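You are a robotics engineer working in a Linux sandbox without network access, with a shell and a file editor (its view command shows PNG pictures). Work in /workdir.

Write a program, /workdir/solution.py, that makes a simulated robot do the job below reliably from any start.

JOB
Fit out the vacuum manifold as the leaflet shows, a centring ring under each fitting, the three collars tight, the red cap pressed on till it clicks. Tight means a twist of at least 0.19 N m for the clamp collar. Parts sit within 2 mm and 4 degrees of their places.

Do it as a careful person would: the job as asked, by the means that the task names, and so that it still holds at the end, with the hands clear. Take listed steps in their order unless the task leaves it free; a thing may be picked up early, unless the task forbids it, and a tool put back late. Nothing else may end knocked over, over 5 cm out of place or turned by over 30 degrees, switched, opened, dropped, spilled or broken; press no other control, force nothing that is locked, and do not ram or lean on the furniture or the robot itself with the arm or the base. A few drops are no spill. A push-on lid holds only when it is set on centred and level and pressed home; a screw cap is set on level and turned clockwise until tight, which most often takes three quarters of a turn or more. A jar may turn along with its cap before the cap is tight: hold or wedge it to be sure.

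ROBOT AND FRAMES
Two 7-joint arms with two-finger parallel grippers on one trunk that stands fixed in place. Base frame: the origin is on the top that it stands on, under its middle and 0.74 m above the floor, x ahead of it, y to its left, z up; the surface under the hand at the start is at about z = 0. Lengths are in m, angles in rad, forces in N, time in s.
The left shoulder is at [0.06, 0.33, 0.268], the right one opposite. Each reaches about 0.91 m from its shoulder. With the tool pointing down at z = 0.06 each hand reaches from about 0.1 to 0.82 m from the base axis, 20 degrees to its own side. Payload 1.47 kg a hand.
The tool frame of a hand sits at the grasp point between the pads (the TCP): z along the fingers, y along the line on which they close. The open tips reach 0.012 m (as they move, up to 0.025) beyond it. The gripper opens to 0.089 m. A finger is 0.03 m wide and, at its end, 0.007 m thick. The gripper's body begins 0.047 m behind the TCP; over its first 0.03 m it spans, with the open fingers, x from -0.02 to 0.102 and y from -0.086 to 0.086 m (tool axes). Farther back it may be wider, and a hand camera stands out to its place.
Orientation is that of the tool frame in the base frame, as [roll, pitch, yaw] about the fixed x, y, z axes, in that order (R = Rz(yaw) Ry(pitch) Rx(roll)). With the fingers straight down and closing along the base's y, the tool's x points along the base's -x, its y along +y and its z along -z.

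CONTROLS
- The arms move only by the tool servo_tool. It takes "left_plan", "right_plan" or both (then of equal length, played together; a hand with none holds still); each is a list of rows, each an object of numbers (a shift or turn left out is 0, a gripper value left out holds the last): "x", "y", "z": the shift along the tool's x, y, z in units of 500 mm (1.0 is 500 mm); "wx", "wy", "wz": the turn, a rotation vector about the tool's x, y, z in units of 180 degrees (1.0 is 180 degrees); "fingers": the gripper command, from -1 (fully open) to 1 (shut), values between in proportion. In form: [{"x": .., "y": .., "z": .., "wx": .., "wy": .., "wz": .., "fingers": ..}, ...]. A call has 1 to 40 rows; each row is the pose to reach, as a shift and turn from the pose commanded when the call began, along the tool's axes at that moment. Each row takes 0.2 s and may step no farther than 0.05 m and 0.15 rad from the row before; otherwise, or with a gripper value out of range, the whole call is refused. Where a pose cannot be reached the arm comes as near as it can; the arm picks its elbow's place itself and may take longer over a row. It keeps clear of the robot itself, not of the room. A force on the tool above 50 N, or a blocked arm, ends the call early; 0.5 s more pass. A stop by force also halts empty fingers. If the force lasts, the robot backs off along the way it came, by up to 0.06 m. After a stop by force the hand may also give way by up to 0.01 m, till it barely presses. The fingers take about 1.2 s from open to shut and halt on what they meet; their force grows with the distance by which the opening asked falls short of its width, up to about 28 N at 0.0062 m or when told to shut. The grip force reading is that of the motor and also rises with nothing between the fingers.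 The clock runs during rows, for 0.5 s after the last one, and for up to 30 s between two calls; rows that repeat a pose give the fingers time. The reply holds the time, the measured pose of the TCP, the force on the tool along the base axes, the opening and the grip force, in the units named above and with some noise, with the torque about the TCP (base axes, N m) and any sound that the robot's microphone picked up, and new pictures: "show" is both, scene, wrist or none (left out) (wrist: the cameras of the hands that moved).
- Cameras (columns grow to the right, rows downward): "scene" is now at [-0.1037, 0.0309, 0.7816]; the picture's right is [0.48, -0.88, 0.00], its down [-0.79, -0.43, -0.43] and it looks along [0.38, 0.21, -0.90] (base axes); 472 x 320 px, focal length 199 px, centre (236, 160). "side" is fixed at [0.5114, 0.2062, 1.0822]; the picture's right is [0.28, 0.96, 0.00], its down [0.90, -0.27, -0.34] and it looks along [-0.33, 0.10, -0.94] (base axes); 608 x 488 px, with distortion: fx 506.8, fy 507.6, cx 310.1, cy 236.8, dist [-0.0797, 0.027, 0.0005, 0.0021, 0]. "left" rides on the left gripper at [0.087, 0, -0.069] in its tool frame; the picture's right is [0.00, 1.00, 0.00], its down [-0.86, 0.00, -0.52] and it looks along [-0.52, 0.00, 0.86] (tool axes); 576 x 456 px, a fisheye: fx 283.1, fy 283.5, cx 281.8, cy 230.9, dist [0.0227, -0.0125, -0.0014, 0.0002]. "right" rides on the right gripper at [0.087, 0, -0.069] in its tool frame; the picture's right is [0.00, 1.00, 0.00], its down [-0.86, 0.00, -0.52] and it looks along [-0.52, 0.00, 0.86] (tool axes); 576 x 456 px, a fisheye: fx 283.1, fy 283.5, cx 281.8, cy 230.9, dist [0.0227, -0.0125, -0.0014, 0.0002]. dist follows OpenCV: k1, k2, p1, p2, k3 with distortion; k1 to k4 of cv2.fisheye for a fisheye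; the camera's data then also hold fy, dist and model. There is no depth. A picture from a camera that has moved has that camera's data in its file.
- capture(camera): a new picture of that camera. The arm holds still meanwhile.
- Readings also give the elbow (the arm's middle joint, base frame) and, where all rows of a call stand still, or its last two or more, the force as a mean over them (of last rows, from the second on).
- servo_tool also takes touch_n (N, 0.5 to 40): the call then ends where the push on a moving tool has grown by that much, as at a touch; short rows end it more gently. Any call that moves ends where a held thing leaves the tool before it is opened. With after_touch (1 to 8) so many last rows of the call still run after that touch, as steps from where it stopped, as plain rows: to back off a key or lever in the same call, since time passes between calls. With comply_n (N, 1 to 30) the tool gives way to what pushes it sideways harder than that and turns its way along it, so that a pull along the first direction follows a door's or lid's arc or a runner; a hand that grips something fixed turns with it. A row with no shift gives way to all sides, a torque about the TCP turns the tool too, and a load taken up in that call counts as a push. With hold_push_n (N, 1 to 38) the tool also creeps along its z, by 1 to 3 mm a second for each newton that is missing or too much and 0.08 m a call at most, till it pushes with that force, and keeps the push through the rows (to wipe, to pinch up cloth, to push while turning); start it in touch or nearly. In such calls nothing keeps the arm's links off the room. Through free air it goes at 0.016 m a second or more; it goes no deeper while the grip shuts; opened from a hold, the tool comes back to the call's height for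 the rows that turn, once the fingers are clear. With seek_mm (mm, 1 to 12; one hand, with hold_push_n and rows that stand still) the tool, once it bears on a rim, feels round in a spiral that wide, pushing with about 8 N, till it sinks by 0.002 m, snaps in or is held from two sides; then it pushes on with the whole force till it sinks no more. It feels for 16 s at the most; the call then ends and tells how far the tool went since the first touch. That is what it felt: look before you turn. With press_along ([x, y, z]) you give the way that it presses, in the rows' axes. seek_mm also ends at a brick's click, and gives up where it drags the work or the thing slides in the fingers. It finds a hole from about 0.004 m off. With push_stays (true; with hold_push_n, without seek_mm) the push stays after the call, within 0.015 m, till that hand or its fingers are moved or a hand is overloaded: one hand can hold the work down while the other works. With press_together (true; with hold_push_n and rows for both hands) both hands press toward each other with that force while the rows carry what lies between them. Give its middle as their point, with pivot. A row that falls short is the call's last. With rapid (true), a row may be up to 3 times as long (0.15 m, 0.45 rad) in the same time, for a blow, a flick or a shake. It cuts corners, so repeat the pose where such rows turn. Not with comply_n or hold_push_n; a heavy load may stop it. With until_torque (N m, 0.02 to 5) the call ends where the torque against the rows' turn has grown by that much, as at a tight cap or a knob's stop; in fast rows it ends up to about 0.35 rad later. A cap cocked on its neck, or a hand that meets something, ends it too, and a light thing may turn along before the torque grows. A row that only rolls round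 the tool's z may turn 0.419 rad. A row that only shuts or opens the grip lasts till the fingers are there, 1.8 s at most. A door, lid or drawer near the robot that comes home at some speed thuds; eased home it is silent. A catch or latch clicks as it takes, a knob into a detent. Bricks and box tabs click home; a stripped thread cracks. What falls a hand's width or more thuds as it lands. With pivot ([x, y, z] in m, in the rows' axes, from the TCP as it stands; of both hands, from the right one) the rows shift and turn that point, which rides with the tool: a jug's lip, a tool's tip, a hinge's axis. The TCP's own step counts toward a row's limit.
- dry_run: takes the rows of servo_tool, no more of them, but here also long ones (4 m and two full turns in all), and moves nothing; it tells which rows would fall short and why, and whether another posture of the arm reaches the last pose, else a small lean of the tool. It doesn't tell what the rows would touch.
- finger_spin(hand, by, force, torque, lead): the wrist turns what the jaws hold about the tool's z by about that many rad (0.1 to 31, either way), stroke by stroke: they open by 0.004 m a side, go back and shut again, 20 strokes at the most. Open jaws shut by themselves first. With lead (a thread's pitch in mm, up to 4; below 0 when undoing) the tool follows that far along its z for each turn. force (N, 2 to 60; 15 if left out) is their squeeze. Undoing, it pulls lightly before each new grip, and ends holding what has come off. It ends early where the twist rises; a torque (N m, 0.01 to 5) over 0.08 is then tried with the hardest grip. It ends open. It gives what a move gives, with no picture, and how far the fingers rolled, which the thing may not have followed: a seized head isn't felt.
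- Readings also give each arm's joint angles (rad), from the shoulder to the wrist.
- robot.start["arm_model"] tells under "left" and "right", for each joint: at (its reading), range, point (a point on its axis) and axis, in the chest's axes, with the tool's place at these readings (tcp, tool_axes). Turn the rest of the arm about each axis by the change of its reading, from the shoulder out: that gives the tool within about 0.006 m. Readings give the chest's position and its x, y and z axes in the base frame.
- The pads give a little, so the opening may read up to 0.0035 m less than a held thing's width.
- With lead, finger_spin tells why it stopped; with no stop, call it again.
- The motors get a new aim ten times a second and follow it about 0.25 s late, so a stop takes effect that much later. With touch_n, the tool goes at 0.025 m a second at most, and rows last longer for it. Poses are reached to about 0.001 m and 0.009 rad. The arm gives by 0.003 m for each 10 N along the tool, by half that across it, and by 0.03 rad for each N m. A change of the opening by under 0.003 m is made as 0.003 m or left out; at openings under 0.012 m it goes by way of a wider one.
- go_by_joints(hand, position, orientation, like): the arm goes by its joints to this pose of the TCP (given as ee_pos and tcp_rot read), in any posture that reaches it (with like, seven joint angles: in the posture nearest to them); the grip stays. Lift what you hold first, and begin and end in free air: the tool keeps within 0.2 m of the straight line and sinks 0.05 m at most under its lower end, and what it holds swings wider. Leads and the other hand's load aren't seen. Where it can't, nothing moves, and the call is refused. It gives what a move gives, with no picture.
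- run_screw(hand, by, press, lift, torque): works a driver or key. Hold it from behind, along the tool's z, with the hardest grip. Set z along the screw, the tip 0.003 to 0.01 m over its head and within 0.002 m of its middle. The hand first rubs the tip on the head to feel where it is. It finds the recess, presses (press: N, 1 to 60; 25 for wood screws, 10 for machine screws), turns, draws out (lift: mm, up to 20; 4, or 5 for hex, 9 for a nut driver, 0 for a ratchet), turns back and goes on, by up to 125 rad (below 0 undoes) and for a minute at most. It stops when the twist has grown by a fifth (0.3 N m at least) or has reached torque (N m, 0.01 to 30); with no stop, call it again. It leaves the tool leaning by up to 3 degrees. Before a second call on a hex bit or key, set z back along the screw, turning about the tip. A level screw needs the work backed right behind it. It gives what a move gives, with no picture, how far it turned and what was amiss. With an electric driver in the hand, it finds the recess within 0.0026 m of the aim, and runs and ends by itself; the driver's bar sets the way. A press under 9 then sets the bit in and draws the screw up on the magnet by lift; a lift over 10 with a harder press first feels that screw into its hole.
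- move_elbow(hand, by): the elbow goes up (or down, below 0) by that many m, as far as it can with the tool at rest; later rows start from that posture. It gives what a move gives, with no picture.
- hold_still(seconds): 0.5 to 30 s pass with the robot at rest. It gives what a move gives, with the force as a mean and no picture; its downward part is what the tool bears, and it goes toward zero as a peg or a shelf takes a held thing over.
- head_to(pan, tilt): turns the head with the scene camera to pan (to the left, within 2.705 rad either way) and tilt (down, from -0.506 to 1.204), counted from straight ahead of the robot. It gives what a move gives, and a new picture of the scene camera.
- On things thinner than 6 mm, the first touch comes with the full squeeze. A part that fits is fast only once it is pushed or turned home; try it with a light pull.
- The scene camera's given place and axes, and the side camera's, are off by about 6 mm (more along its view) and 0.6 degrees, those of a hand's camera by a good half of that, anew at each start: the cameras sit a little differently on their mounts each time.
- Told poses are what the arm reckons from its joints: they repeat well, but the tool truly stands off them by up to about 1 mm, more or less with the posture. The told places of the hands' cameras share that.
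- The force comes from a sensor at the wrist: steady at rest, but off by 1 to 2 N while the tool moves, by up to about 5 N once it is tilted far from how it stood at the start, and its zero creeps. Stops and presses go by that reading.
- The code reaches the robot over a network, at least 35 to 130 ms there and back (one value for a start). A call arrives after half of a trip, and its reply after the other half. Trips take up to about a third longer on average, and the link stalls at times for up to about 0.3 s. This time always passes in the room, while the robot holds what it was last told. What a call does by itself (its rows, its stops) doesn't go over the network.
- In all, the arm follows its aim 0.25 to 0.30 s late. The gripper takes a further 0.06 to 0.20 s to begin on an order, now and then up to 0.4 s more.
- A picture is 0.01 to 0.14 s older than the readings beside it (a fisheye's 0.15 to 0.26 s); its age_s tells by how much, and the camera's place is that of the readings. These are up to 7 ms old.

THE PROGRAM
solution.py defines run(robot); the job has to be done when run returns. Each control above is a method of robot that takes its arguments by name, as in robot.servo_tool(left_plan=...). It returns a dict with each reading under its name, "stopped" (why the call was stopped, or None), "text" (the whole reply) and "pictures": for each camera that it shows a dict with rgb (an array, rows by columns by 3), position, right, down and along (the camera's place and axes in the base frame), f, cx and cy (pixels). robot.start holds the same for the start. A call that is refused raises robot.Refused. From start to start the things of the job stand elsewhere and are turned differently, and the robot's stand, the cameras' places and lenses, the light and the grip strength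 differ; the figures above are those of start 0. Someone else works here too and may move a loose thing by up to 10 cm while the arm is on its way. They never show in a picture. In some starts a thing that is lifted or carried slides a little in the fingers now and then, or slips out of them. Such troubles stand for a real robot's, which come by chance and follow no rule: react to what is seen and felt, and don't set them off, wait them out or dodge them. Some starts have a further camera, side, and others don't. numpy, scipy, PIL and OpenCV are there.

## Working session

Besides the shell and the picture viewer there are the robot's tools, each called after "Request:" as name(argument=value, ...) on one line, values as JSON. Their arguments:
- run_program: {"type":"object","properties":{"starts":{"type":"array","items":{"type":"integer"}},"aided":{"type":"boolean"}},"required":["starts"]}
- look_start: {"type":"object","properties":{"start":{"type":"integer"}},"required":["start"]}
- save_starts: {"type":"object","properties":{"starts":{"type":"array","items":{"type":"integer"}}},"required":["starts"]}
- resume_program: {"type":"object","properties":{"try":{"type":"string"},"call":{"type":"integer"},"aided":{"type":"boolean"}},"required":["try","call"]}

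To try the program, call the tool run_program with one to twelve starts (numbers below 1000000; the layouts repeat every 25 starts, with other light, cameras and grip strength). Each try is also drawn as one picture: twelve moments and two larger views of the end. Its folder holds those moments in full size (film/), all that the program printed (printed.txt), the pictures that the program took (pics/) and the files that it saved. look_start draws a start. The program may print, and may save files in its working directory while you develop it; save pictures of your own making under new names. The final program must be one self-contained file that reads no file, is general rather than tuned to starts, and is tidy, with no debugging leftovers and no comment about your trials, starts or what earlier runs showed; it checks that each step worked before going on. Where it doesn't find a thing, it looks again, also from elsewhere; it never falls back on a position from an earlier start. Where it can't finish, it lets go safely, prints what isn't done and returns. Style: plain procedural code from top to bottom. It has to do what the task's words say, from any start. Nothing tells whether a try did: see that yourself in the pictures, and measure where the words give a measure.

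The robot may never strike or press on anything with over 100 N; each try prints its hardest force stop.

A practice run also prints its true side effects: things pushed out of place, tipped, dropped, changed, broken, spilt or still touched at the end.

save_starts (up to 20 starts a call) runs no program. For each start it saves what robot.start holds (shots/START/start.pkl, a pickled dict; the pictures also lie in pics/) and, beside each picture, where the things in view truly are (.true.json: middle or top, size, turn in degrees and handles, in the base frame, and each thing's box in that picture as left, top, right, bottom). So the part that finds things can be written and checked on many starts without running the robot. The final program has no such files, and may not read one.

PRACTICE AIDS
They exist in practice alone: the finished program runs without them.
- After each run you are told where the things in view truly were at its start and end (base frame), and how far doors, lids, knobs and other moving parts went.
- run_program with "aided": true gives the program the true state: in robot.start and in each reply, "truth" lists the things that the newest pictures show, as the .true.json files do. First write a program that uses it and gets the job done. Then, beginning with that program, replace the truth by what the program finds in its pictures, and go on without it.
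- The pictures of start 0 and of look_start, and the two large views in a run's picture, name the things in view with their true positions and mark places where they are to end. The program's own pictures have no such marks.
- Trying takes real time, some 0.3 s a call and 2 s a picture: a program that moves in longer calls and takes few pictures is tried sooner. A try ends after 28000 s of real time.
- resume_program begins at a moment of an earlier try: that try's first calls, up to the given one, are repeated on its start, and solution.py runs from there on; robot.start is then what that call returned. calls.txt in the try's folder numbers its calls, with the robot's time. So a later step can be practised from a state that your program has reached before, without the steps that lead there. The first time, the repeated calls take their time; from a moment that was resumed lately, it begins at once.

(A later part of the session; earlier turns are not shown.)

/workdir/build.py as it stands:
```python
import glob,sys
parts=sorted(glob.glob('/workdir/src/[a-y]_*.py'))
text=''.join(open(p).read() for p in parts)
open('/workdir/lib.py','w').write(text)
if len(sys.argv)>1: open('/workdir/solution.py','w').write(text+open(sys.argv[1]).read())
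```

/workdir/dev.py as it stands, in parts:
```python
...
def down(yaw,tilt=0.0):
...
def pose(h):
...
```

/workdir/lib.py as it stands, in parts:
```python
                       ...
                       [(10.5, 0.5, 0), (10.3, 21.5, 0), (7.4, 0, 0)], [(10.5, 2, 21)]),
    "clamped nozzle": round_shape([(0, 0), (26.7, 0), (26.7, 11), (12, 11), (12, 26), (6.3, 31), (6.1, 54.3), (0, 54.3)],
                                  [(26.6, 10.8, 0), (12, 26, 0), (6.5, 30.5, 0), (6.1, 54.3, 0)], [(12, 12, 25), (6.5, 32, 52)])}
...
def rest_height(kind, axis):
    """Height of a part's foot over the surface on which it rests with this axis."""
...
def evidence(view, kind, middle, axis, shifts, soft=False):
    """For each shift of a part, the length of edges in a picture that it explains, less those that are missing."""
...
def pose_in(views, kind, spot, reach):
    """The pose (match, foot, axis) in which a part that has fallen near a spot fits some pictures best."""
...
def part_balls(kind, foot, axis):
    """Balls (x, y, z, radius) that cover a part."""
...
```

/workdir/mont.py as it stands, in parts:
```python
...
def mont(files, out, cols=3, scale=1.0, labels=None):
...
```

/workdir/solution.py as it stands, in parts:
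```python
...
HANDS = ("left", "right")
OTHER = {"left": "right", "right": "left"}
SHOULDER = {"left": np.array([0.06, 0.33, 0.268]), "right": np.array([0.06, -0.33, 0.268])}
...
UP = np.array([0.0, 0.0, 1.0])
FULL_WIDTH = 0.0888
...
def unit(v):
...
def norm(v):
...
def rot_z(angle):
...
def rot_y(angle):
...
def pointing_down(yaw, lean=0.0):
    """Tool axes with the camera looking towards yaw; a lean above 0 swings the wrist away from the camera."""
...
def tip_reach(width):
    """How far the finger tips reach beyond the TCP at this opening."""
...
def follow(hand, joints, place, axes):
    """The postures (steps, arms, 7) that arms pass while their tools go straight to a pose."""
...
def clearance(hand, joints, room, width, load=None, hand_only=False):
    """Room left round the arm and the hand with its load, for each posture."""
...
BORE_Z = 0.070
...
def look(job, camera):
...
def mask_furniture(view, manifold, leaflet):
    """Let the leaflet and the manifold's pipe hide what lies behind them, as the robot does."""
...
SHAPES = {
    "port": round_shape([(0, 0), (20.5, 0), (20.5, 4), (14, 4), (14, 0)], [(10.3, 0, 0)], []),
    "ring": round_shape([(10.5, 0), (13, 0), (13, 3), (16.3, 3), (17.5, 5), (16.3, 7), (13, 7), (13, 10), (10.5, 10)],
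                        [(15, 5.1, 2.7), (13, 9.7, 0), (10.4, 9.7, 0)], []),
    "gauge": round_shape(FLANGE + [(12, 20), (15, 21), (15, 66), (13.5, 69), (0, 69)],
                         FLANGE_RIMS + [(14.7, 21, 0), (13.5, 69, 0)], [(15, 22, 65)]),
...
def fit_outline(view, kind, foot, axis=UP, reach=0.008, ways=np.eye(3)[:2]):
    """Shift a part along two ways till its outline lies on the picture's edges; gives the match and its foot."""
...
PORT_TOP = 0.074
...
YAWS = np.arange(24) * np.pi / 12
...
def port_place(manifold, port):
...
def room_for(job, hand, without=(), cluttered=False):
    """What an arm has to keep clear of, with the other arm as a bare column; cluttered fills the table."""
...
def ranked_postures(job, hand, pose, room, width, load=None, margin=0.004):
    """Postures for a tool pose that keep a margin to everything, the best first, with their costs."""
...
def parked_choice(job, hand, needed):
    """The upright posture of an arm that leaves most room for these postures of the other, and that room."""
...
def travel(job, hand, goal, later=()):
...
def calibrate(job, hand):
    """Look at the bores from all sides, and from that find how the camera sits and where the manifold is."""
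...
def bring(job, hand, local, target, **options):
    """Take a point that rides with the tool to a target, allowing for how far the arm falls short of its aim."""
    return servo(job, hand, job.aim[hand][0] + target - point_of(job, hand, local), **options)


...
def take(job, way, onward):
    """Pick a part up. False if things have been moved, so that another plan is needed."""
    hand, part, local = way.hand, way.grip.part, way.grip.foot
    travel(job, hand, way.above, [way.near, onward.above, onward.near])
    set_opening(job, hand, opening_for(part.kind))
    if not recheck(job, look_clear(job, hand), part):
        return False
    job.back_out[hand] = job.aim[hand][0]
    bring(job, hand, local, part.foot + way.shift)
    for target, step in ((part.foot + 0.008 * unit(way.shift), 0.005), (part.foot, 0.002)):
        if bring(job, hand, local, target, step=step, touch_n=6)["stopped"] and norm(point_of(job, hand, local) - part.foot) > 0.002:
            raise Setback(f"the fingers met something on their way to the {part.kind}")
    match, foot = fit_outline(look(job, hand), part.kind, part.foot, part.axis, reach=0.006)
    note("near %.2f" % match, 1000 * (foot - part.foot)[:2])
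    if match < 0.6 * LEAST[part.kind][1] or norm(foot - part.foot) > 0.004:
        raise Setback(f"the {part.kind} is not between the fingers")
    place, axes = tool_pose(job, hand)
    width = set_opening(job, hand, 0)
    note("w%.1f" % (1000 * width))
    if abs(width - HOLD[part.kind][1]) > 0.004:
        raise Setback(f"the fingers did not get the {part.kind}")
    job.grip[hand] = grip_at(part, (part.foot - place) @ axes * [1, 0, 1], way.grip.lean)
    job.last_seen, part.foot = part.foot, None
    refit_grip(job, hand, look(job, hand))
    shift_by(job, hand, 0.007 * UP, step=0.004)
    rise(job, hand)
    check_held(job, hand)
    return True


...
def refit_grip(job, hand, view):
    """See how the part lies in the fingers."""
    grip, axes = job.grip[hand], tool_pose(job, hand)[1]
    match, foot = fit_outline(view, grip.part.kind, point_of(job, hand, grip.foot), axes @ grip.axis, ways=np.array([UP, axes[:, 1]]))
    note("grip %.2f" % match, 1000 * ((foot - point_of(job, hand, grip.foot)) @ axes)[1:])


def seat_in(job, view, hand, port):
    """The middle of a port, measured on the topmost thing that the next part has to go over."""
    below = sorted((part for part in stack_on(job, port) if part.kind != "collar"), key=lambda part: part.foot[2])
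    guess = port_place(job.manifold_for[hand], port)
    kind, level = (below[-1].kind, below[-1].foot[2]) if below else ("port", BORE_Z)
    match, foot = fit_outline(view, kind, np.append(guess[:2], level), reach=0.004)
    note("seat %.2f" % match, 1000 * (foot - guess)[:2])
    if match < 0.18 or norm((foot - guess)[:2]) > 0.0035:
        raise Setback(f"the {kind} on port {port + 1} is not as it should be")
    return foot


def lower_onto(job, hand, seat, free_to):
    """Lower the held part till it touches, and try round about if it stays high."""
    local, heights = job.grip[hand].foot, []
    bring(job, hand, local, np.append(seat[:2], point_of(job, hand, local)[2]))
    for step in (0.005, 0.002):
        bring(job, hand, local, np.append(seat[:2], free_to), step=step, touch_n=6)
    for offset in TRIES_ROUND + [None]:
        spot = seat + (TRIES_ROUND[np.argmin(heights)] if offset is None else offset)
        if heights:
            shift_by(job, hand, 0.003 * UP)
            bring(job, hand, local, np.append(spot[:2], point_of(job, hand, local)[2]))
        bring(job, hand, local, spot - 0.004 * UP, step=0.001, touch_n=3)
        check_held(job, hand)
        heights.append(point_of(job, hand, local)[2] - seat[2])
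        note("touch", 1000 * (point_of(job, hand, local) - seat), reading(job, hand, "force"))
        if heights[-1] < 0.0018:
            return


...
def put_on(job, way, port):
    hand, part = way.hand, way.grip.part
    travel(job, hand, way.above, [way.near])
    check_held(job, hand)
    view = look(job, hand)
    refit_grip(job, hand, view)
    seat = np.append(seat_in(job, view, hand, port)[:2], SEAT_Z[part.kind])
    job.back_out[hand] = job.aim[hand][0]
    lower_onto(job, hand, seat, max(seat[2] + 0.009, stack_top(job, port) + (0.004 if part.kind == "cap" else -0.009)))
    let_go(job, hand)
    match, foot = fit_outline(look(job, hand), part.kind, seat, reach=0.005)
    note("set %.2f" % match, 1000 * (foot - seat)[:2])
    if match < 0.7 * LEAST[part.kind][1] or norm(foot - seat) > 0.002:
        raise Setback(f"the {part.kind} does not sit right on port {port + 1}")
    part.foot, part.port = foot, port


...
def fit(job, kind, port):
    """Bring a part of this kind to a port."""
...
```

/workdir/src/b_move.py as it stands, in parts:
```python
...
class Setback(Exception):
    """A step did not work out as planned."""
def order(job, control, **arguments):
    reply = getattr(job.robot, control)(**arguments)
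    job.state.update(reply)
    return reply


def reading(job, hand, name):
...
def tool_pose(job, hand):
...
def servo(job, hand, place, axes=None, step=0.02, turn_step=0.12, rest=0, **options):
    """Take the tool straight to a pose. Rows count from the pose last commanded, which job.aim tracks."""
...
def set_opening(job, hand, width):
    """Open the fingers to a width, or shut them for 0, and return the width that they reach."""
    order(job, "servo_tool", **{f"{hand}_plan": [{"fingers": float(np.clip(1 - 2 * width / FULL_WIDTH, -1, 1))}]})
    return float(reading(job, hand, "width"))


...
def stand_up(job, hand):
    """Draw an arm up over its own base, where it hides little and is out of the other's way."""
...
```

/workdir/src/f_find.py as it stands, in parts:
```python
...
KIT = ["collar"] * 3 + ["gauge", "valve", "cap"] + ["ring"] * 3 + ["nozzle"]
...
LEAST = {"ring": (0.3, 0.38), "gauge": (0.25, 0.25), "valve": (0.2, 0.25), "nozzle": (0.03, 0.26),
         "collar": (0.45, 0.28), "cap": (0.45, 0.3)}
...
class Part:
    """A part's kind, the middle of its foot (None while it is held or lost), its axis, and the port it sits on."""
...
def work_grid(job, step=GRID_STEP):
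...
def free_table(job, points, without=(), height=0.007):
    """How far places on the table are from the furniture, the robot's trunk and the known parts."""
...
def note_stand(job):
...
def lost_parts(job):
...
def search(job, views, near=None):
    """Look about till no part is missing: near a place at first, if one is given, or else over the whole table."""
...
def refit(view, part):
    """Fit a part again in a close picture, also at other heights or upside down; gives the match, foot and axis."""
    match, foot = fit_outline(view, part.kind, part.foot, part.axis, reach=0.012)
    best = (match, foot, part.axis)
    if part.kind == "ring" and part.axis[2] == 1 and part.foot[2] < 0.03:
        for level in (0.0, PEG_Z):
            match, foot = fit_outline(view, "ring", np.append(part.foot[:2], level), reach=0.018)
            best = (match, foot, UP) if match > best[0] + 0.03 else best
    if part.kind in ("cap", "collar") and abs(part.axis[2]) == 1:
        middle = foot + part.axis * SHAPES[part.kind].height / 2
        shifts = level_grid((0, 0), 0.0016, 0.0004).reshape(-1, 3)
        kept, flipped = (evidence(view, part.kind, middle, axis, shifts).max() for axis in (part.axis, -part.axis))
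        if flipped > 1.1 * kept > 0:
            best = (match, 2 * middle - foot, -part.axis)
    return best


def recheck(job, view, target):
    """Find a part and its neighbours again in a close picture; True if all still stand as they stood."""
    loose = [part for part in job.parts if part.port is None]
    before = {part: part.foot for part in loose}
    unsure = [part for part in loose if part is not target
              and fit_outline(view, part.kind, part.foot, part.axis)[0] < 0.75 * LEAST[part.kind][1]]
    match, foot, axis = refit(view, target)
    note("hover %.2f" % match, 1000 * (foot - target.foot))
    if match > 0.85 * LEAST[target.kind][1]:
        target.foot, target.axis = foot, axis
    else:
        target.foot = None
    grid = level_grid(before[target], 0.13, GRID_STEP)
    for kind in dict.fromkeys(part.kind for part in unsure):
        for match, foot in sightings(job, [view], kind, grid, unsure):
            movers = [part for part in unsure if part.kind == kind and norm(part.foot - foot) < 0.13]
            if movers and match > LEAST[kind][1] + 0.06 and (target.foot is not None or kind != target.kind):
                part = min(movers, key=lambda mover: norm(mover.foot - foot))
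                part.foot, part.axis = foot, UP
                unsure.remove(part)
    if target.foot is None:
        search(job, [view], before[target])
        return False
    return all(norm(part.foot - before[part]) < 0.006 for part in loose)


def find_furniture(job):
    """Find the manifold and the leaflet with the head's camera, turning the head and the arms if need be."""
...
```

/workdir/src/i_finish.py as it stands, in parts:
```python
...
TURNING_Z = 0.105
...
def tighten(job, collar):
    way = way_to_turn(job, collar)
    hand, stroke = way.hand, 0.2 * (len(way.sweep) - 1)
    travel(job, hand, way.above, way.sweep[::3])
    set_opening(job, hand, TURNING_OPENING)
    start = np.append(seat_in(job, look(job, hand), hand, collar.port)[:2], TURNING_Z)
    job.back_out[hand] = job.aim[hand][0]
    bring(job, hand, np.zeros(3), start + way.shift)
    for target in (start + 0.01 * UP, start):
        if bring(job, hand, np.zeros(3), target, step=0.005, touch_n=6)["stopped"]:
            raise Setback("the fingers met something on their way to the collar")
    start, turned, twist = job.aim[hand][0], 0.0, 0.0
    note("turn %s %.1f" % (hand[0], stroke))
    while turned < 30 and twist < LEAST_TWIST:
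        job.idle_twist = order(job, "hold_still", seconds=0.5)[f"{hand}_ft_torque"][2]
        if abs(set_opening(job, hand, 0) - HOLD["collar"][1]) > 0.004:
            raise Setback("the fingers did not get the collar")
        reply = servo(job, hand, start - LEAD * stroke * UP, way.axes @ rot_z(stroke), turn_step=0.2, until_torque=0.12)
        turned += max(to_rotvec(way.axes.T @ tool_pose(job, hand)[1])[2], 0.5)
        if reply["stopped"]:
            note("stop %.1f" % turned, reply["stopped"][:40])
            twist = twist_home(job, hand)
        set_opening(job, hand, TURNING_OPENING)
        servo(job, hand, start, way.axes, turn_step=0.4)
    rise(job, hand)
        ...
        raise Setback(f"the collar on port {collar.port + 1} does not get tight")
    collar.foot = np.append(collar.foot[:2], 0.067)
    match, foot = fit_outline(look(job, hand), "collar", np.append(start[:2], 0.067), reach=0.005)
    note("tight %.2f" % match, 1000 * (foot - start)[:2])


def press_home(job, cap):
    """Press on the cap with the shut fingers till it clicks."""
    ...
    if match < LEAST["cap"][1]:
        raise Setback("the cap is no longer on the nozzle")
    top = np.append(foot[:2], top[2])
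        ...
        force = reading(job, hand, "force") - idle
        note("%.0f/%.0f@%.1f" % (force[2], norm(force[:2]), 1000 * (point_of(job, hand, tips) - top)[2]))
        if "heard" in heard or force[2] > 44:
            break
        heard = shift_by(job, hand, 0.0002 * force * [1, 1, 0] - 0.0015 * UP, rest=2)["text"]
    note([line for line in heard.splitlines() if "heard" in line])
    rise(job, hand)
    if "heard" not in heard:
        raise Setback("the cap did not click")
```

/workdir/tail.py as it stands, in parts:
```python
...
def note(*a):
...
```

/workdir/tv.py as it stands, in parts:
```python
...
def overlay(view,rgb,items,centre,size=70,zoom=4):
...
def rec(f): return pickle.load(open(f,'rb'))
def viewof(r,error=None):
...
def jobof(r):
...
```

```bash
cd /workdir && python3 - <<'EOF'
def sub(p,a,b):
    p='/workdir/src/'+p;s=open(p).read();assert a in s,(p,a);open(p,'w').write(s.replace(a,b))
sub('f_find.py','''        kept, flipped = (evidence(view, part.kind, middle, axis, shifts).max() for axis in (part.axis, -part.axis))
        if flipped > 1.1 * kept > 0:
            best = (match, 2 * middle - foot, -part.axis)
''','''        upright, inverted = (evidence(view, part.kind, middle, axis, shifts).max() for axis in (UP, -UP))
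        axis = -UP if inverted > 1.25 * max(upright, 1) else UP
        best = (match, middle - axis * SHAPES[part.kind].height / 2, axis)
''')
sub('f_find.py','''    return all(norm(part.foot - before[part]) < 0.006 for part in loose)''','''    return all(norm(part.foot - before[part]) < 0.007 for part in loose)''')
EOF
cat > src/g_plan.py <<'EOF'


# ---------------------------------------------------------------- planning a transfer

# How each part is taken: height of the finger tips over its foot, its width there, and where to hold it when it lies.
HOLD = {"ring": (0.002, 0.035, 0.005), "gauge": (0.036, 0.030, 0.05), "valve": (0.035, 0.0267, 0.046),
        "nozzle": (0.010, 0.0245, 0.026), "collar": (0.009, 0.0534, 0.016), "cap": (0.005, 0.021, 0.016)}
# Height of each part's foot when it is let go on a port.
SEAT_Z = {"ring": 0.072, "gauge": 0.078, "valve": 0.078, "nozzle": 0.078, "collar": 0.0735, "cap": 0.1155}
LEANS = (0.0, 0.25, -0.25, 0.5, -0.5, 0.8, -0.8)
LEAN_RANGE = (-0.55, 1.15)


def opening_for(kind):
    return HOLD[kind][1] + 0.016


def grip_at(part, foot, axis, lean):
    """A part in the hand: its foot, axis and covering balls in the tool's frame, and the lean to set it down with."""
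    return SimpleNamespace(part=part, foot=foot, axis=axis, lean=lean, balls=part_balls(part.kind, foot, axis))


def usual_grip(part, lean):
    height, width, _ = HOLD[part.kind]
    axis = UP @ pointing_down(0, lean)
    return grip_at(part, tip_reach(width) * UP - (height + 0.009 * abs(np.sin(lean))) * axis, axis, lean)


def way_out(job, hand, pose, shifts, room, width, load):
    """The best posture for a pose from which the tool can go straight by one of some shifts."""
    joints, costs = (found[:4] for found in ranked_postures(job, hand, pose, room, width, margin=job.margin))
    for shift in shifts if len(joints) else ():
        passed, reached = follow(hand, joints, pose[0] + shift, pose[1])
        gaps = clearance(hand, passed.reshape(-1, 7), room, width, load).reshape(len(passed), -1)
        for k in np.flatnonzero(reached & (gaps.min(0) > job.margin - 0.002) & (gaps[-1] > 0.008)):
            return SimpleNamespace(cost=costs[k] + 40 * np.maximum(0, 0.02 - gaps[:, k]).mean(), hand=hand, axes=pose[1],
                                   shift=shift, near=joints[k], above=passed[-1, k])
    return None


def best_way(job, hand, grip, foot, attitudes, rise, without, taking):
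    """The best way for a hand, in one of some attitudes, to take a part whose foot is here or to set it here."""
    room, ways = room_for(job, hand, without), []
    for axes in attitudes:
        shifts = [axes[:, 2] * rise / axes[2, 2], rise * UP] if taking and -0.99 < axes[2, 2] < -0.6 else [rise * UP]
        ways.append(way_out(job, hand, (foot - axes @ grip.foot, axes), shifts, room, opening_for(grip.part.kind),
                            grip.balls if taking else None))
    for way in sorted(filter(None, ways), key=lambda way: way.cost)[:6]:
        if parked_choice(job, OTHER[hand], [way.near, way.above])[1] > 0.003:
            way.grip, way.foot = grip, foot
            return way
    return None


def stack_on(job, port):
    return [part for part in job.parts if part.port == port]


def stack_top(job, port):
    return max([PORT_TOP] + [part.foot[2] + SHAPES[part.kind].height for part in stack_on(job, port)])


def port_under(job, foot):
    return next((port for port in range(3) if norm((foot - port_place(job.manifold, port))[:2]) < 0.02 and foot[2] > 0.05), None)


def way_over_port(job, hand, grip, foot, attitudes, port):
    without = [port, grip.part] + [part for part in stack_on(job, port) if grip.part.kind != "collar" or part.kind == "ring"]
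    return best_way(job, hand, grip, foot, attitudes, max(max(stack_top(job, port) + 0.05, 0.165) - foot[2], 0.06), without, False)


def way_to_port(job, hand, grip, port):
    foot = np.append(port_place(job.manifold, port)[:2], SEAT_Z[grip.part.kind])
    return way_over_port(job, hand, grip, foot, pointing_down(YAWS, grip.lean), port)


def way_to_part(job, hand, grip, attitudes):
    part = grip.part
    if port_under(job, part.foot) is not None:
        return way_over_port(job, hand, grip, part.foot, attitudes, port_under(job, part.foot))
    lowest = part.foot[2] - rest_height(part.kind, part.axis)
    return best_way(job, hand, grip, part.foot, attitudes, max(0.1 - lowest, 0.08), [part], True)


def way_to_table(job, hand, grip, near):
    """A way to set a held part down on a free stretch of the table."""
    spots = work_grid(job, 0.04)[4:-3, 2:-2].reshape(-1, 3)
    room = np.minimum(free_table(job, spots, [grip.part]), 0.11)
    ranks = np.argsort(norm(spots - near * [1, 1, 0]) - 8 * room + (spots[:, 0] < 0.15))
    height = rest_height(grip.part.kind, pointing_down(0, grip.lean) @ grip.axis) + 0.003
    for spot in spots[ranks[room[ranks] > 0.045][:24:3]]:
        way = best_way(job, hand, grip, spot + height * UP, pointing_down(YAWS[::2], grip.lean), 0.11, [grip.part], False)
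        if way and way.cost < 6:
            return way
    return None


def plan_transfer(job, part, port):
    """The ways to a standing part and on to its port (or to the table), with the hand and lean that suit both best."""
    best = (np.inf, None)
    for lean, hand in itertools.product(LEANS, HANDS):
        toll, grip = abs(lean) * (24 if part.kind == "ring" else 12), usual_grip(part, lean)
        way = toll < best[0] and way_to_part(job, hand, grip, pointing_down(YAWS, lean))
        if way and toll + way.cost < best[0]:
            onward = way_to_table(job, hand, grip, part.foot) if port is None else way_to_port(job, hand, grip, port)
            if onward and toll + way.cost + onward.cost < best[0]:
                best = (toll + way.cost + onward.cost, (way, onward))
    return best[1]


def plan_righting(job, part):
    """The ways to take a part that lies or stands on its head, and to set it down as far upright as one turn allows."""
    tilt, direction = np.arccos(part.axis[2]), np.arctan2(part.axis[1], part.axis[0])
    wanted = tilt if tilt < 2.3 else tilt - np.pi / 2
    along = HOLD[part.kind][2] if tilt < 2.3 else SHAPES[part.kind].height / 2
    height = rest_height(part.kind, part.axis) + along * part.axis[2]
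    options = []
    for side, lean in itertools.product((1, -1), (0.0, 0.25, -0.25, -0.45, -0.6, 0.6, 0.9, 1.1)):
        depth = min(0.008, (height - 0.002 - 0.013 * abs(np.sin(lean))) / np.cos(lean))
        later = np.clip(lean - side * wanted, *LEAN_RANGE)
        short = abs(lean - side * wanted - later)
        if depth > -0.002 and (short < 0.3 or abs(lean) < 0.5):
            axis = UP @ pointing_down(0, lean - side * tilt)
            grip = grip_at(part, (tip_reach(HOLD[part.kind][1]) - depth) * UP - along * axis, axis, later if short < 0.3 else lean)
            yaws = YAWS if abs(part.axis[2]) == 1 else np.array([direction + (side < 0) * np.pi])
            options.append((8 * min(short, 1) + 9 * (short >= 0.3) + 3 * abs(lean) - 200 * depth, grip, pointing_down(yaws, lean)))
    for _, grip, attitudes in sorted(options, key=lambda option: option[0]):
        for way in sorted(filter(None, (way_to_part(job, hand, grip, attitudes) for hand in HANDS)), key=lambda way: way.cost):
            onward = way_to_table(job, way.hand, grip, part.foot)
            if onward:
                return way, onward
    return None


def plan_move(job, part, port):
    """The ways for a part's next move and whether that ends on its port; a tight squeeze is the last resort."""
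    for job.margin in (0.004, 0.001):
        ways = plan_transfer(job, part, port) if part.axis[2] == 1 else None
        if ways:
            return *ways, True
        ways = plan_transfer(job, part, None) if part.axis[2] == 1 else plan_righting(job, part)
        if ways:
            return *ways, False
    raise Setback(f"no hand gets at the {part.kind}")
EOF
cat > src/h_hand.py <<'EOF'


# ---------------------------------------------------------------- taking and setting down

TRIES_ROUND = [radius * rot_z(angle)[:, 0] for radius, first in ((0.0012, 0), (0.0024, 0.5))
               for angle in first + np.arange(6) * np.pi / 3]


def point_of(job, hand, local):
    place, axes = tool_pose(job, hand)
    return place + axes @ local


def bring(job, hand, local, target, **options):
    """Take a point that rides with the tool to a target, allowing for how far the arm falls short of its aim."""
    return servo(job, hand, job.aim[hand][0] + target - point_of(job, hand, local), **options)


def shift_by(job, hand, shift, **options):
    return servo(job, hand, job.aim[hand][0] + shift, **options)


def rise(job, hand):
    """Go back up to where the hand began to come down."""
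    if job.back_out[hand] is not None:
        servo(job, hand, job.back_out[hand], step=0.012)
        if norm(tool_pose(job, hand)[0] - job.back_out[hand]) > 0.01:
            servo(job, hand, job.back_out[hand], step=0.012)
    job.back_out[hand] = None


def holds(job, hand):
    return abs(reading(job, hand, "width") - HOLD[job.grip[hand].part.kind][1]) < 0.006 and not job.let_slip


def check_held(job, hand):
    if not holds(job, hand):
        raise Setback(f"the {job.grip[hand].part.kind} slipped out of the fingers")


def take(job, way, onward):
    """Pick a part up. False if things are not as they were seen, so that another plan is needed."""
    hand, part, local = way.hand, way.grip.part, way.grip.foot
    travel(job, hand, way.above, [way.near, onward.above, onward.near])
    set_opening(job, hand, opening_for(part.kind))
    view = look(job, hand)
    if not recheck(job, view if port_under(job, part.foot) is not None else mask_furniture(job, view), part):
        return False
    job.back_out[hand] = job.aim[hand][0]
    bring(job, hand, local, part.foot + way.shift)
    for target, step in ((part.foot + 0.008 * unit(way.shift), 0.005), (part.foot, 0.002)):
        bring(job, hand, local, target, step=step, touch_n=6)
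        if norm(point_of(job, hand, local) - target) > 0.004:
            raise Setback(f"the fingers met something on their way to the {part.kind}")
    match, foot = fit_outline(look(job, hand), part.kind, part.foot, part.axis, reach=0.006)
    note("near %.2f" % match, 1000 * (foot - part.foot)[:2])
    if match < 0.6 * LEAST[part.kind][1] or norm(foot - part.foot) > 0.0045:
        raise Setback(f"the {part.kind} is not between the fingers")
    place, axes = tool_pose(job, hand)
    width = set_opening(job, hand, 0)
    if abs(width - HOLD[part.kind][1]) > 0.004:
        raise Setback(f"the fingers did not get the {part.kind}")
    job.grip[hand] = grip_at(part, (part.foot - place) @ axes * [1, 0, 1], way.grip.axis, way.grip.lean)
    part.foot, job.let_slip = None, False
    shift_by(job, hand, 0.007 * UP, step=0.004)
    check_held(job, hand)
    rise(job, hand)
    check_held(job, hand)
    return True


def refit_grip(job, hand, view):
    """Allow for a part that has slid down in the fingers; one that has turned in them has to be taken anew."""
    grip, (place, axes) = job.grip[hand], tool_pose(job, hand)
    pads = tip_reach(HOLD[grip.part.kind][1]) * UP - 0.004 * UP
    fits = []
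    for tilt in (0, -0.1, 0.1, -0.2, 0.2, -0.35, 0.35):
        foot, axis = place + axes @ (pads + rot_y(tilt) @ (grip.foot - pads)), axes @ rot_y(tilt) @ grip.axis
        match, slid = fit_outline(view, grip.part.kind, foot - 0.006 * UP, axis, 0.011, np.array([UP, 0.2 * axes[:, 1]]))
        fits.append((match + 0.07 * (tilt == 0), tilt, slid - foot, (slid - place) @ axes, axis @ axes))
    match, tilt, slide, foot, axis = max(fits, key=lambda fit: fit[0])
    note("grip %.2f" % match, tilt or "", 1000 * slide[2:])
    if match > 0.25 and (tilt or abs(slide[2]) > 0.0012):
        job.grip[hand] = grip_at(grip.part, foot * [1, 0, 1], axis, grip.lean - tilt)
    if match > 0.25 and tilt:
        raise Setback(f"the {grip.part.kind} has turned in the fingers")


def seat_in(job, view, hand, port):
    """The middle of a port, measured on the topmost thing that the next part has to go over."""
    stack = sorted(stack_on(job, port), key=lambda part: part.foot[2] + SHAPES[part.kind].height)
    guess = port_place(job.manifold_for[hand], port)
    kind, level = (stack[-1].kind, stack[-1].foot[2]) if stack else ("port", BORE_Z)
    clamped = any(part.fast for part in stack)
    match, foot = fit_outline(view, "clamped nozzle" if clamped else kind, np.append(guess[:2], level), reach=0.004)
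    note("seat %.2f" % match, 1000 * (foot - guess)[:2])
    if match > 0.7 * LEAST.get(kind, LEAST["ring"])[1] and norm((foot - guess)[:2]) < 0.003:
        return foot
    if clamped:
        return guess
    if stack:
        stack[-1].port = None
    raise Setback(f"port {port + 1} does not look as it should")


def lower_onto(job, hand, seat, free_to):
    """Lower the held part till it touches, and try round about if it stays high."""
    def touch_down(spot):
        bring(job, hand, job.grip[hand].foot, spot - 0.004 * UP, step=0.001, touch_n=3)
        check_held(job, hand)
        note("touch", 1000 * (point_of(job, hand, job.grip[hand].foot) - seat))
        return point_of(job, hand, job.grip[hand].foot)[2] - seat[2]

    def move_over(spot, height, **options):
        bring(job, hand, job.grip[hand].foot, np.append(spot[:2], height), **options)
        check_held(job, hand)

    move_over(seat, point_of(job, hand, job.grip[hand].foot)[2])
    for step in (0.005, 0.002):
        move_over(seat, free_to, step=step, touch_n=6)
    tried = [(touch_down(seat), np.zeros(3))]
    if tried[0][0] > 0.0018:
        refit_grip(job, hand, look(job, hand))
        tried = [(point_of(job, hand, job.grip[hand].foot)[2] - seat[2], np.zeros(3))]
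    for offset in TRIES_ROUND + [None]:
        if tried[-1][0] < max(0.0018, tried[0][0] - 0.002) and tried[-1][0] < 0.004:
            return
        offset = min(tried, key=lambda trial: trial[0] + 0.3 * norm(trial[1]))[1] if offset is None else offset
        shift_by(job, hand, 0.003 * UP)
        move_over(seat + offset, point_of(job, hand, job.grip[hand].foot)[2])
        tried.append((touch_down(seat + offset), offset))
    if tried[-1][0] > 0.007:
        raise Setback(f"the {job.grip[hand].part.kind} does not go down on its seat")


def let_go(job, hand):
    part, axis = job.grip[hand].part, tool_pose(job, hand)[1] @ job.grip[hand].axis
    part.foot, part.axis = point_of(job, hand, job.grip[hand].foot), UP if axis[2] > 0.9 else axis
    job.grip[hand] = None
    set_opening(job, hand, opening_for(part.kind))
    rise(job, hand)


def check_seated(job, hand, part, seat, port):
    view = look(job, hand)
    match, foot = fit_outline(view, part.kind, seat, reach=0.005)
    note("set %.2f" % match, 1000 * (foot - seat)[:2])
    if match < 0.75 * LEAST[part.kind][1] or norm(foot - seat) > 0.002:
        raise Setback(f"the {part.kind} does not sit right on port {port + 1}")
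    part.foot, part.axis, part.port, part.fallen = foot, UP, port, False


def put_on(job, way, port):
    hand, part = way.hand, way.grip.part
    travel(job, hand, way.above, [way.near])
    check_held(job, hand)
    view = look(job, hand)
    refit_grip(job, hand, view)
    seat = np.append(seat_in(job, view, hand, port)[:2], SEAT_Z[part.kind])
    job.back_out[hand] = job.aim[hand][0]
    try:
        lower_onto(job, hand, seat, max(seat[2] + 0.009, stack_top(job, port) + (0.004 if part.kind == "cap" else -0.009)))
        let_go(job, hand)
    except Setback:
        if holds(job, hand):
            raise
        free_hand(job, hand)
    check_seated(job, hand, part, seat, port)


def put_down(job, way):
    """Set the held part on the table; one that does not stand upright there will be looked for anew."""
    hand, part = way.hand, way.grip.part
    travel(job, hand, way.above, [way.near])
    job.back_out[hand] = job.aim[hand][0]
    for height, step, touch in ((0.012, 0.005, 6), (-0.004, 0.001, 3)):
        check_held(job, hand)
        bring(job, hand, job.grip[hand].foot, way.foot + height * UP, step=step, touch_n=touch)
    let_go(job, hand)
    job.last_seen = part.foot
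    part.foot, part.fallen = (part.foot * [1, 1, 0], False) if part.axis[2] == 1 else (None, True)


def free_hand(job, hand):
    """Leave a hand empty and clear of the table: set down what it holds, or note where it lost it."""
    grip = job.grip[hand]
    if grip and not holds(job, hand):
        job.last_seen, grip.part.fallen, job.grip[hand] = tool_pose(job, hand)[0], True, None
    if not job.grip[hand] and job.back_out[hand] is not None:
        set_opening(job, hand, min(max(reading(job, hand, "width"), job.opened_to[hand]), FULL_WIDTH))
    rise(job, hand)
    if job.grip[hand]:
        way = way_to_table(job, hand, grip, tool_pose(job, hand)[0])
        if not way:
            raise Setback(f"no room to set the {grip.part.kind} down")
        put_down(job, way)


def move_on(job, kind, port):
    """Bring a part of this kind to a port, or as a step towards that, to stand on the table."""
    if lost_parts(job):
        search(job, [], job.last_seen)
    loose = [part for part in job.parts if part.kind == kind and part.port is None]
    part = min(loose, key=lambda part: norm((part.foot - port_place(job.manifold, port))[:2]))
    way, onward, direct = plan_move(job, part, port)
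    note("%s%d %s c%.1f l%.2f>%.2f" % (kind, port, way.hand[0], way.cost + onward.cost, np.arccos(-way.axes[2, 2]), way.grip.lean), "" if direct else "<<stage>>")
    if not take(job, way, onward):
        note("<<replan>>")
    elif direct:
        put_on(job, onward, port)
    else:
        put_down(job, onward)
EOF
python3 - <<'EOF'
def sub(p,a,b):
    p='/workdir/src/'+p;s=open(p).read();assert a in s,(p,a);open(p,'w').write(s.replace(a,b))
sub('b_move.py','''    job.state.update(reply)
''','''    job.state.update(reply)
    job.let_slip |= "left the tool" in (reply.get("stopped") or "")
''')
sub('b_move.py','''    return float(reading(job, hand, "width"))''','''    job.opened_to[hand] = width or job.opened_to[hand]
    return float(reading(job, hand, "width"))''')
sub('i_finish.py','''    start = np.append(seat_in(job, look(job, hand), hand, collar.port)[:2], TURNING_Z)
''','''    match, foot = fit_outline(look(job, hand), "collar", collar.foot, reach=0.004)
    note("turn %s %.1f %.2f" % (hand[0], stroke, match), 1000 * (foot - collar.foot)[:2])
    if match < 0.6 * LEAST["collar"][1]:
        raise Setback(f"the collar on port {collar.port + 1} is not as it was left")
    start = np.append(foot[:2], TURNING_Z)
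''')
sub('i_finish.py','''    note("turn %s %.1f" % (hand[0], stroke))
''','')
sub('i_finish.py','turn_step=0.2, until_torque','turn_step=0.12, until_torque')
sub('i_finish.py','note("stop %.1f" % turned, reply["stopped"][:40])','note("stop %.1f" % turned)')
sub('i_finish.py','''    collar.foot = np.append(collar.foot[:2], 0.067)
    match, foot = fit_outline(look(job, hand), "collar", np.append(start[:2], 0.067), reach=0.005)
    note("tight %.2f" % match, 1000 * (foot - start)[:2])
''','''    collar.foot, collar.fast = np.append(collar.foot[:2], 0.067), True
''')
sub('i_finish.py','''        raise Setback("the cap did not click")
''','''        raise Setback("the cap did not click")
    cap.fast = True
''')
sub('i_finish.py','''        raise Setback("the cap is no longer on the nozzle")''','''        cap.port = None
        raise Setback("the cap is no longer on the nozzle")''')
sub('i_finish.py','''        note("%.0f/%.0f@%.1f" % (force[2], norm(force[:2]), 1000 * (point_of(job, hand, tips) - top)[2]))
''','')
sub('i_finish.py','''    note([line for line in heard.splitlines() if "heard" in line])
''','''    note("%.0f/%.0f@%.1f" % (force[2], norm(force[:2]), 1000 * (point_of(job, hand, tips) - top)[2]))
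''')
EOF
cat > src/j_run.py <<'EOF'


# ---------------------------------------------------------------- the job

PORT_NAMES = ("GAUGE", "VENT", "PUMP")
STEPS = [("ring", 0), ("ring", 1), ("ring", 2), ("gauge", 0), ("valve", 1), ("nozzle", 2),
         ("collar", 0), ("collar", 1), ("collar", 2), ("cap", 2)]


def get_bearings(job):
    for hand in HANDS:
        job.aim[hand] = tool_pose(job, hand)
    for hand in HANDS:
        stand_up(job, hand)
    find_furniture(job)
    views = []
    for hand in sorted(HANDS, key=lambda hand: -norm(SHOULDER[hand][:2] - job.manifold[:2])):
        views += calibrate(job, hand)
    search(job, [mask_furniture(job, view) for view in views])
    note_stand(job)


def open_steps(job):
    """The steps (kind, port, part if it is there already) that are still to be done, in the leaflet's order."""
    steps = [(kind, port, next((part for part in stack_on(job, port) if part.kind == kind), None)) for kind, port in STEPS]
    return [(kind, port, part) for kind, port, part in steps if not part or kind in ("collar", "cap") and not part.fast]


def work_through(job):
    rounds = dict.fromkeys(STEPS, 0)
    while open_steps(job):
        kind, port, part = open_steps(job)[0]
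        rounds[kind, port] += 1
        if rounds[kind, port] > 14:
            raise Setback(f"too many tries with the {kind}")
        try:
            for hand in HANDS:
                free_hand(job, hand)
            if not part:
                move_on(job, kind, port)
            elif kind == "collar":
                tighten(job, part)
            else:
                press_home(job, part)
        except Setback as trouble:
            note("SET:", trouble)
            print(f"Setback: {trouble}.")


def run(robot):
    job = SimpleNamespace(
        robot=robot, state=dict(robot.start), aim={}, parts=[Part(kind) for kind in KIT], stand=None, manifold_for={},
        parked=dict.fromkeys(HANDS, True), grip=dict.fromkeys(HANDS), back_out=dict.fromkeys(HANDS),
        opened_to=dict.fromkeys(HANDS, FULL_WIDTH), last_seen=None, let_slip=False, margin=0.004,
        mount_error={camera: np.zeros(6) for camera in HANDS + ("scene",)})
    try:
        get_bearings(job)
        work_through(job)
    except Setback as trouble:
        print(f"Giving up: {trouble}.")
    for hand in HANDS:
        try:
            free_hand(job, hand)
        except Setback as trouble:
            print(f"Setback: {trouble}.")
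    left = ", ".join(f"{kind} on {PORT_NAMES[port]}" for kind, port, _ in open_steps(job))
    print(f"Not done: {left}." if left else "The manifold is fitted out.")
EOF
cat > x4.py <<'EOF'


# dev only: tip parts over on purpose to exercise the recovery
_put_on = put_on
_spoilt = set()
def put_on(job, way, port):
    part = way.grip.part; hand = way.hand
    if part.kind in _spoilt:
        return _put_on(job, way, port)
    _spoilt.add(part.kind)
    g = job.grip[hand]
    for lean in ((1.1, 0.9) if part.kind != "ring" else (0.6,)):
        g2 = grip_at(part, g.foot, g.axis, lean)
        w = way_to_table(job, hand, g2, tool_pose(job, hand)[0])
        if w: break
    if not w: return _put_on(job, way, port)
    travel(job, hand, w.above, [w.near])
    shift_by(job, hand, -0.06 * UP, touch_n=5)
    set_opening(job, hand, opening_for(part.kind)); shift_by(job, hand, 0.06 * UP); job.let_slip = True
    raise Setback("dropped on purpose")
EOF
cat hook.py x4.py > tail.py; python3 build.py tail.py; python3 -c "import solution"; rm -f log.txt; python3 -m pyflakes solution.py 2>/dev/null | head
```

```text
(no output)
```

Request:
run_program(starts=[2,7], aided=true)

```text
start 2: the program ran to its end; ended at 711 s after 441 calls; force stops 0; side effects: none; picture: runs/019_start2/film.png
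truly, at the start (base frame, m): centring ring middle [0.429, 0.476, 0.021], turned -115.0 degrees; gauge head middle [0.357, 0.172, 0.035], turned -98.0 degrees; centring ring middle [0.4, 0.413, 0.021], turned -115.0 degrees; vent valve middle [0.166, 0.251, 0.028], turned -79.0 degrees; centring ring middle [0.371, 0.349, 0.021], turned -115.0 degrees; hose nozzle middle [0.558, 0.581, 0.027], turned 102.0 degrees; clamp collar middle [0.134, -0.02, 0.011], turned -71.0 degrees; clamp collar middle [0.228, 0.055, 0.011], turned 128.0 degrees; clamp collar middle [0.401, 0.104, 0.011], turned 137.0 degrees; dust cap middle [0.135, 0.201, 0.012], turned -21.0 degrees; leaflet middle [0.611, -0.011, 0.133], turned -134.0 degrees; ring stand middle [0.4, 0.413, 0.011], turned -115.0 degrees
truly, at the end (base frame, m): centring ring middle [0.186, 0.111, 0.076], turned 140.0 degrees; gauge head middle [0.314, 0.238, 0.113], turned -88.0 degrees; centring ring middle [0.314, 0.238, 0.076], turned -126.0 degrees; vent valve middle [0.25, 0.174, 0.106], turned -56.0 degrees; centring ring middle [0.25, 0.174, 0.076], turned -18.0 degrees; hose nozzle middle [0.509, 0.623, 0.013], turned -11.0 degrees; clamp collar middle [0.134, -0.02, 0.011], turned -71.0 degrees; clamp collar middle [0.228, 0.055, 0.011], turned 128.0 degrees; clamp collar middle [0.401, 0.104, 0.011], turned 137.0 degrees; dust cap middle [0.135, 0.201, 0.012], turned -21.0 degrees
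Setback: dropped on purpose.
Setback: dropped on purpose.
Setback: dropped on purpose.
Setback: dropped on purpose.
Setback: no hand gets at the nozzle.
Setback: no hand gets at the nozzle.
Setback: no hand gets at the nozzle.
Setback: no hand gets at the nozzle.
Setback: no hand gets at the nozzle.
Setback: no hand gets at the nozzle.
Setback: no hand gets at the nozzle.
Setback: no hand gets at the nozzle.
Setback: no hand gets at the nozzle.
Setback: no hand gets at the nozzle.
Setback: no hand gets at the nozzle.
Setback: no hand gets at the nozzle.
Giving up: too many tries with the nozzle.
Not done: nozzle on PUMP, collar on GAUGE, collar on VENT, collar on PUMP, cap on PUMP.

start 7: the program ran to its end; ended at 365 s after 232 calls; force stops 0; side effects: none; picture: runs/019_start7/film.png
truly, at the start (base frame, m): centring ring middle [0.129, -0.045, 0.021], turned -40.0 degrees; gauge head middle [0.102, -0.125, 0.035], turned 48.0 degrees; centring ring middle [0.183, -0.09, 0.021], turned -40.0 degrees; vent valve middle [-0.12, -0.068, 0.028], turned 74.0 degrees; centring ring middle [0.237, -0.134, 0.021], turned -40.0 degrees; hose nozzle middle [0.212, 0.022, 0.027], turned -107.0 degrees; clamp collar middle [0.242, -0.473, 0.011], turned -109.0 degrees; clamp collar middle [0.448, -0.294, 0.011], turned -62.0 degrees; clamp collar middle [0.513, -0.373, 0.011], turned -94.0 degrees; dust cap middle [0.449, -0.495, 0.012], turned -148.0 degrees; leaflet middle [0.56, -0.025, 0.133], turned -50.0 degrees; ring stand middle [0.183, -0.089, 0.011], turned -40.0 degrees
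truly, at the end (base frame, m): centring ring middle [0.313, -0.309, 0.076], turned -56.0 degrees; gauge head middle [0.241, -0.002, 0.017], turned 141.0 degrees; centring ring middle [0.186, -0.182, 0.076], turned -23.0 degrees; vent valve middle [-0.12, -0.068, 0.028], turned 74.0 degrees; centring ring middle [0.25, -0.246, 0.076], turned -34.0 degrees; hose nozzle middle [0.212, 0.023, 0.027], turned -107.0 degrees; clamp collar middle [0.242, -0.473, 0.011], turned -109.0 degrees; clamp collar middle [0.448, -0.294, 0.011], turned -62.0 degrees; clamp collar middle [0.513, -0.373, 0.011], turned -94.0 degrees; dust cap middle [0.449, -0.495, 0.012], turned -148.0 degrees; ring stand middle [0.183, -0.089, 0.011], turned -40.0 degrees; leaflet middle [0.56, -0.025, 0.133], turned -50.0 degrees
Setback: dropped on purpose.
Setback: dropped on purpose.
Setback: no hand gets at the gauge.
Setback: no hand gets at the gauge.
Setback: no hand gets at the gauge.
Setback: no hand gets at the gauge.
Setback: no hand gets at the gauge.
Setback: no hand gets at the gauge.
Setback: no hand gets at the gauge.
Setback: no hand gets at the gauge.
Setback: no hand gets at the gauge.
Setback: no hand gets at the gauge.
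Setback: no hand gets at the gauge.
Setback: no hand gets at the gauge.
Setback: no hand gets at the gauge.
Giving up: too many tries with the gauge.
Not done: gauge on GAUGE, valve on VENT, nozzle on PUMP, collar on GAUGE, collar on VENT, collar on PUMP, cap on PUMP.
```

```bash
cd /workdir && for s in 2 7; do grep -v "no hand gets" runs/019_start$s/log.txt | grep -A3 "SET\|inspect" | sed 's/  */ /g' | cut -c1-230; done; cat > t17.py <<'EOF'
from tv import *
import sys
def state(run):
    fs=sorted(glob.glob(f'runs/{run}/v*.pkl'));R=[rec(f) for f in fs[-2:]];job=jobof(R[-1]);job.margin=0.004
    return R,job
if __name__=='__main__':
  ims=[]
  for run,spot in (('019_start2',(0.509,0.623,0)),('019_start7',(0.241,-0.002,0))):
    R,job=state(run);part=lost_parts(job)[0];views=[mask_furniture(job,viewof(r)) for r in R]
    m,f,a=pose_in(views,part.kind,np.array(spot),0.025);print(m,f,a)
    ims+=[overlay(v,r['picture']['rgb'],[(part.kind,f,a)],f+a*0.03,70,2) for v,r in zip(views,R)]
    part.foot,part.axis=f,a
    lib.way_to_table=lambda job,hand,grip,near,F=way_to_table:(lambda w:(print('  table',hand,round(grip.lean,2),w and w.cost),w)[1])(F(job,hand,grip,near))
    t0=time.time();print(bool(plan_righting(job,part)),time.time()-t0)
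  mont(ims,'v/b.png',4)
EOF
python3 t17.py
```

```text
v1 v18 v19 v20 v21 v22 v23 v24 v25 inspect 0.74 [429.7 475.4 15.2] [ 0. 0. 10.]; v26 v27 inspect 0.39 [557.9 579.9 -0.1] [ 0. 0. 10.]; 
ring0 l c1.5 l0.00>0.00 ; v28 hover 0.70 [ 0.8 -0.1 0. ]; v29 near 0.60 [-0.1 0. ]; 
SET: dropped on purpose; v30 v31 v32 inspect 0.76 [222.8 433.9 -0.3] [ 0. 0. 10.]; 
ring0 l c1.8 l0.00>0.00 ; v33 hover 0.76 [ 0.9 -0.3 0. ]; v34 near 0.63 [-0.4 0.4]; v35 grip 0.66 [0.1]; seat 0.79 [-0.2 0.2]; touch [ 0.2 -0.6 0.9]; v36 set 0.76 [ 0.3 -0.1]; 
ring1 l c5.8 l0.00>0.00 ; v37 hover 0.73 [-0.2 0.1 0. ]; v38 near 0.62 [-0.2 0.5]; <<refused left [0.91, -0.81, -1.02, 2.73, 2.36, -1.07, -1.05] [0.76, -0.81, -0.47, 2.77, 1.21, 0.04, -0.99] >>; <<refused left [0.84, -0.81, -0.75,
ring2 l c1.3 l0.00>0.00 ; v41 hover 0.77 [0. 0.2 0. ]; v42 near 0.63 [-0.6 -0.2]; v43 grip 0.67 [0.3]; seat 0.79 [ 0.3 -0.6]; touch [ 0.3 -0.4 0.8]; v44 set 0.77 [ 0.4 -0.4]; 
--
SET: dropped on purpose; v47 v48 v49 inspect 0.49 [554.8 233. 19.4] [ 4.3 9. -0.6]; 
gauge0 l c0.7 l0.45>1.15 <<stage>>; v50 hover 0.48 [0.7 2.2 0. ]; v51 near 0.48 [-0.5 -0.3]; 
gauge0 l c0.4 l0.00>0.00 ; v52 hover 0.47 [-0.8 -0.5 0. ]; v53 near 0.53 [ 0.2 -0.1]; v54 grip 0.44 [0.1]; seat 0.77 [0.6 1. ]; touch [-0.4 0.1 1.3]; v55 set 0.45 [-0.6 -0.5]; 
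valve1 r c1.1 l0.25>-0.25 ; v56 hover 0.53 [0.2 0.2 0. ]; v57 near 0.58 [ 0.3 -0.1]; <<refused right [1.06, 0.64, 0.29, 1.35, 0.04, 1.29, 1.03] [0.31, 0.98, 1.3, 1.39, -0.02, 0.51, -1.34] >>; 
SET: dropped on purpose; v58 v59 v60 inspect 0.47 [271.1 466.6 0. ] [ 0. 0. 10.]; 
valve1 l c0.8 l0.00>0.00 ; v61 hover 0.51 [-0.5 0.2 0. ]; v62 near 0.53 [ 0.4 -0.4]; v63 grip 0.52 [-0.2]; seat 0.77 [ 0.6 -0.3]; touch [-0.1 -0.5 0.1]; v64 set 0.49 [ 0.1 -0.6]; 
nozzle2 l c0.4 l0.00>0.00 ; v65 hover 0.44 [0.3 0.2 0. ]; v66 near 0.41 [-0.2 -0.1]; 
SET: dropped on purpose; v67 v68 v69 inspect 0.22 [413. 98.2 48.4] [-5.3 6.1 -5.8]; v70 inspect 0.10 [159.4 384.3 20.3] [-4.5 -8. -4. ]; v71 v72 v73 inspect 0.26 [409.9 351.9 -9.4] [-9.1 4.2 -0.2]; 
nozzle2 l c2.4 l0.00>0.00 <<stage>>; v74 hover 0.08 [-9.2 10. 0. ]; v75 v76 inspect 0.01 [568.2 335.5 39.2] [ 9.1 -2. -3.6]; v77 v78 v79 v80 inspect 0.17 [514.9 569.1 1.9] [-1.7 9.8 -0.9]; v81 v82 v83 v84 v85 inspect 0.03 [ 317.1 
SET: dropped on purpose; v26 v27 v28 inspect 0.77 [291.9 -91.5 -0.7] [ 0. 0. 10.]; 
ring0 l c1.0 l0.00>0.00 ; v29 hover 0.73 [-0.1 -0.4 0. ]; v30 near 0.61 [-0.2 0.1]; v31 grip 0.56 [-0.1]; seat 0.77 [ 0. -0.3]; touch [-0. -0.3 -0. ]; v32 set 0.76 [ 0.2 -0.4]; 
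ring1 l c0.3 l0.00>0.00 ; v33 hover 0.74 [-0.4 -0.4 0. ]; v34 near 0.65 [ 0.3 -0. ]; v35 grip 0.57 [-0.8]; seat 0.77 [-0.1 -0.2]; touch [-0.5 -0.1 0. ]; v36 set 0.76 [ 0.4 -0.8]; 
ring2 l c1.1 l0.00>0.00 ; v37 hover 0.72 [-0.4 0.5 0. ]; v38 near 0.57 [-0.3 0.1]; v39 grip 0.56 [-0.1]; seat 0.74 [ 0.2 -0.1]; touch [-0.4 -0.1 -0.1]; v40 set 0.75 [ 0.2 -0.5]; 
--
SET: dropped on purpose; v43 v44 v45 inspect 0.39 [274.9 5.5 18.1] [-9.7 -2.2 -0.4]; 
0.0 [0.484 0.598 0.   ] [0. 0. 1.]
  table left 0.0 0.20210648896477962
True 0.7853701114654541
0.3932071862225267 [0.275  0.0057 0.0186] [-0.973  -0.224  -0.0564]
False 0.045716047286987305
```

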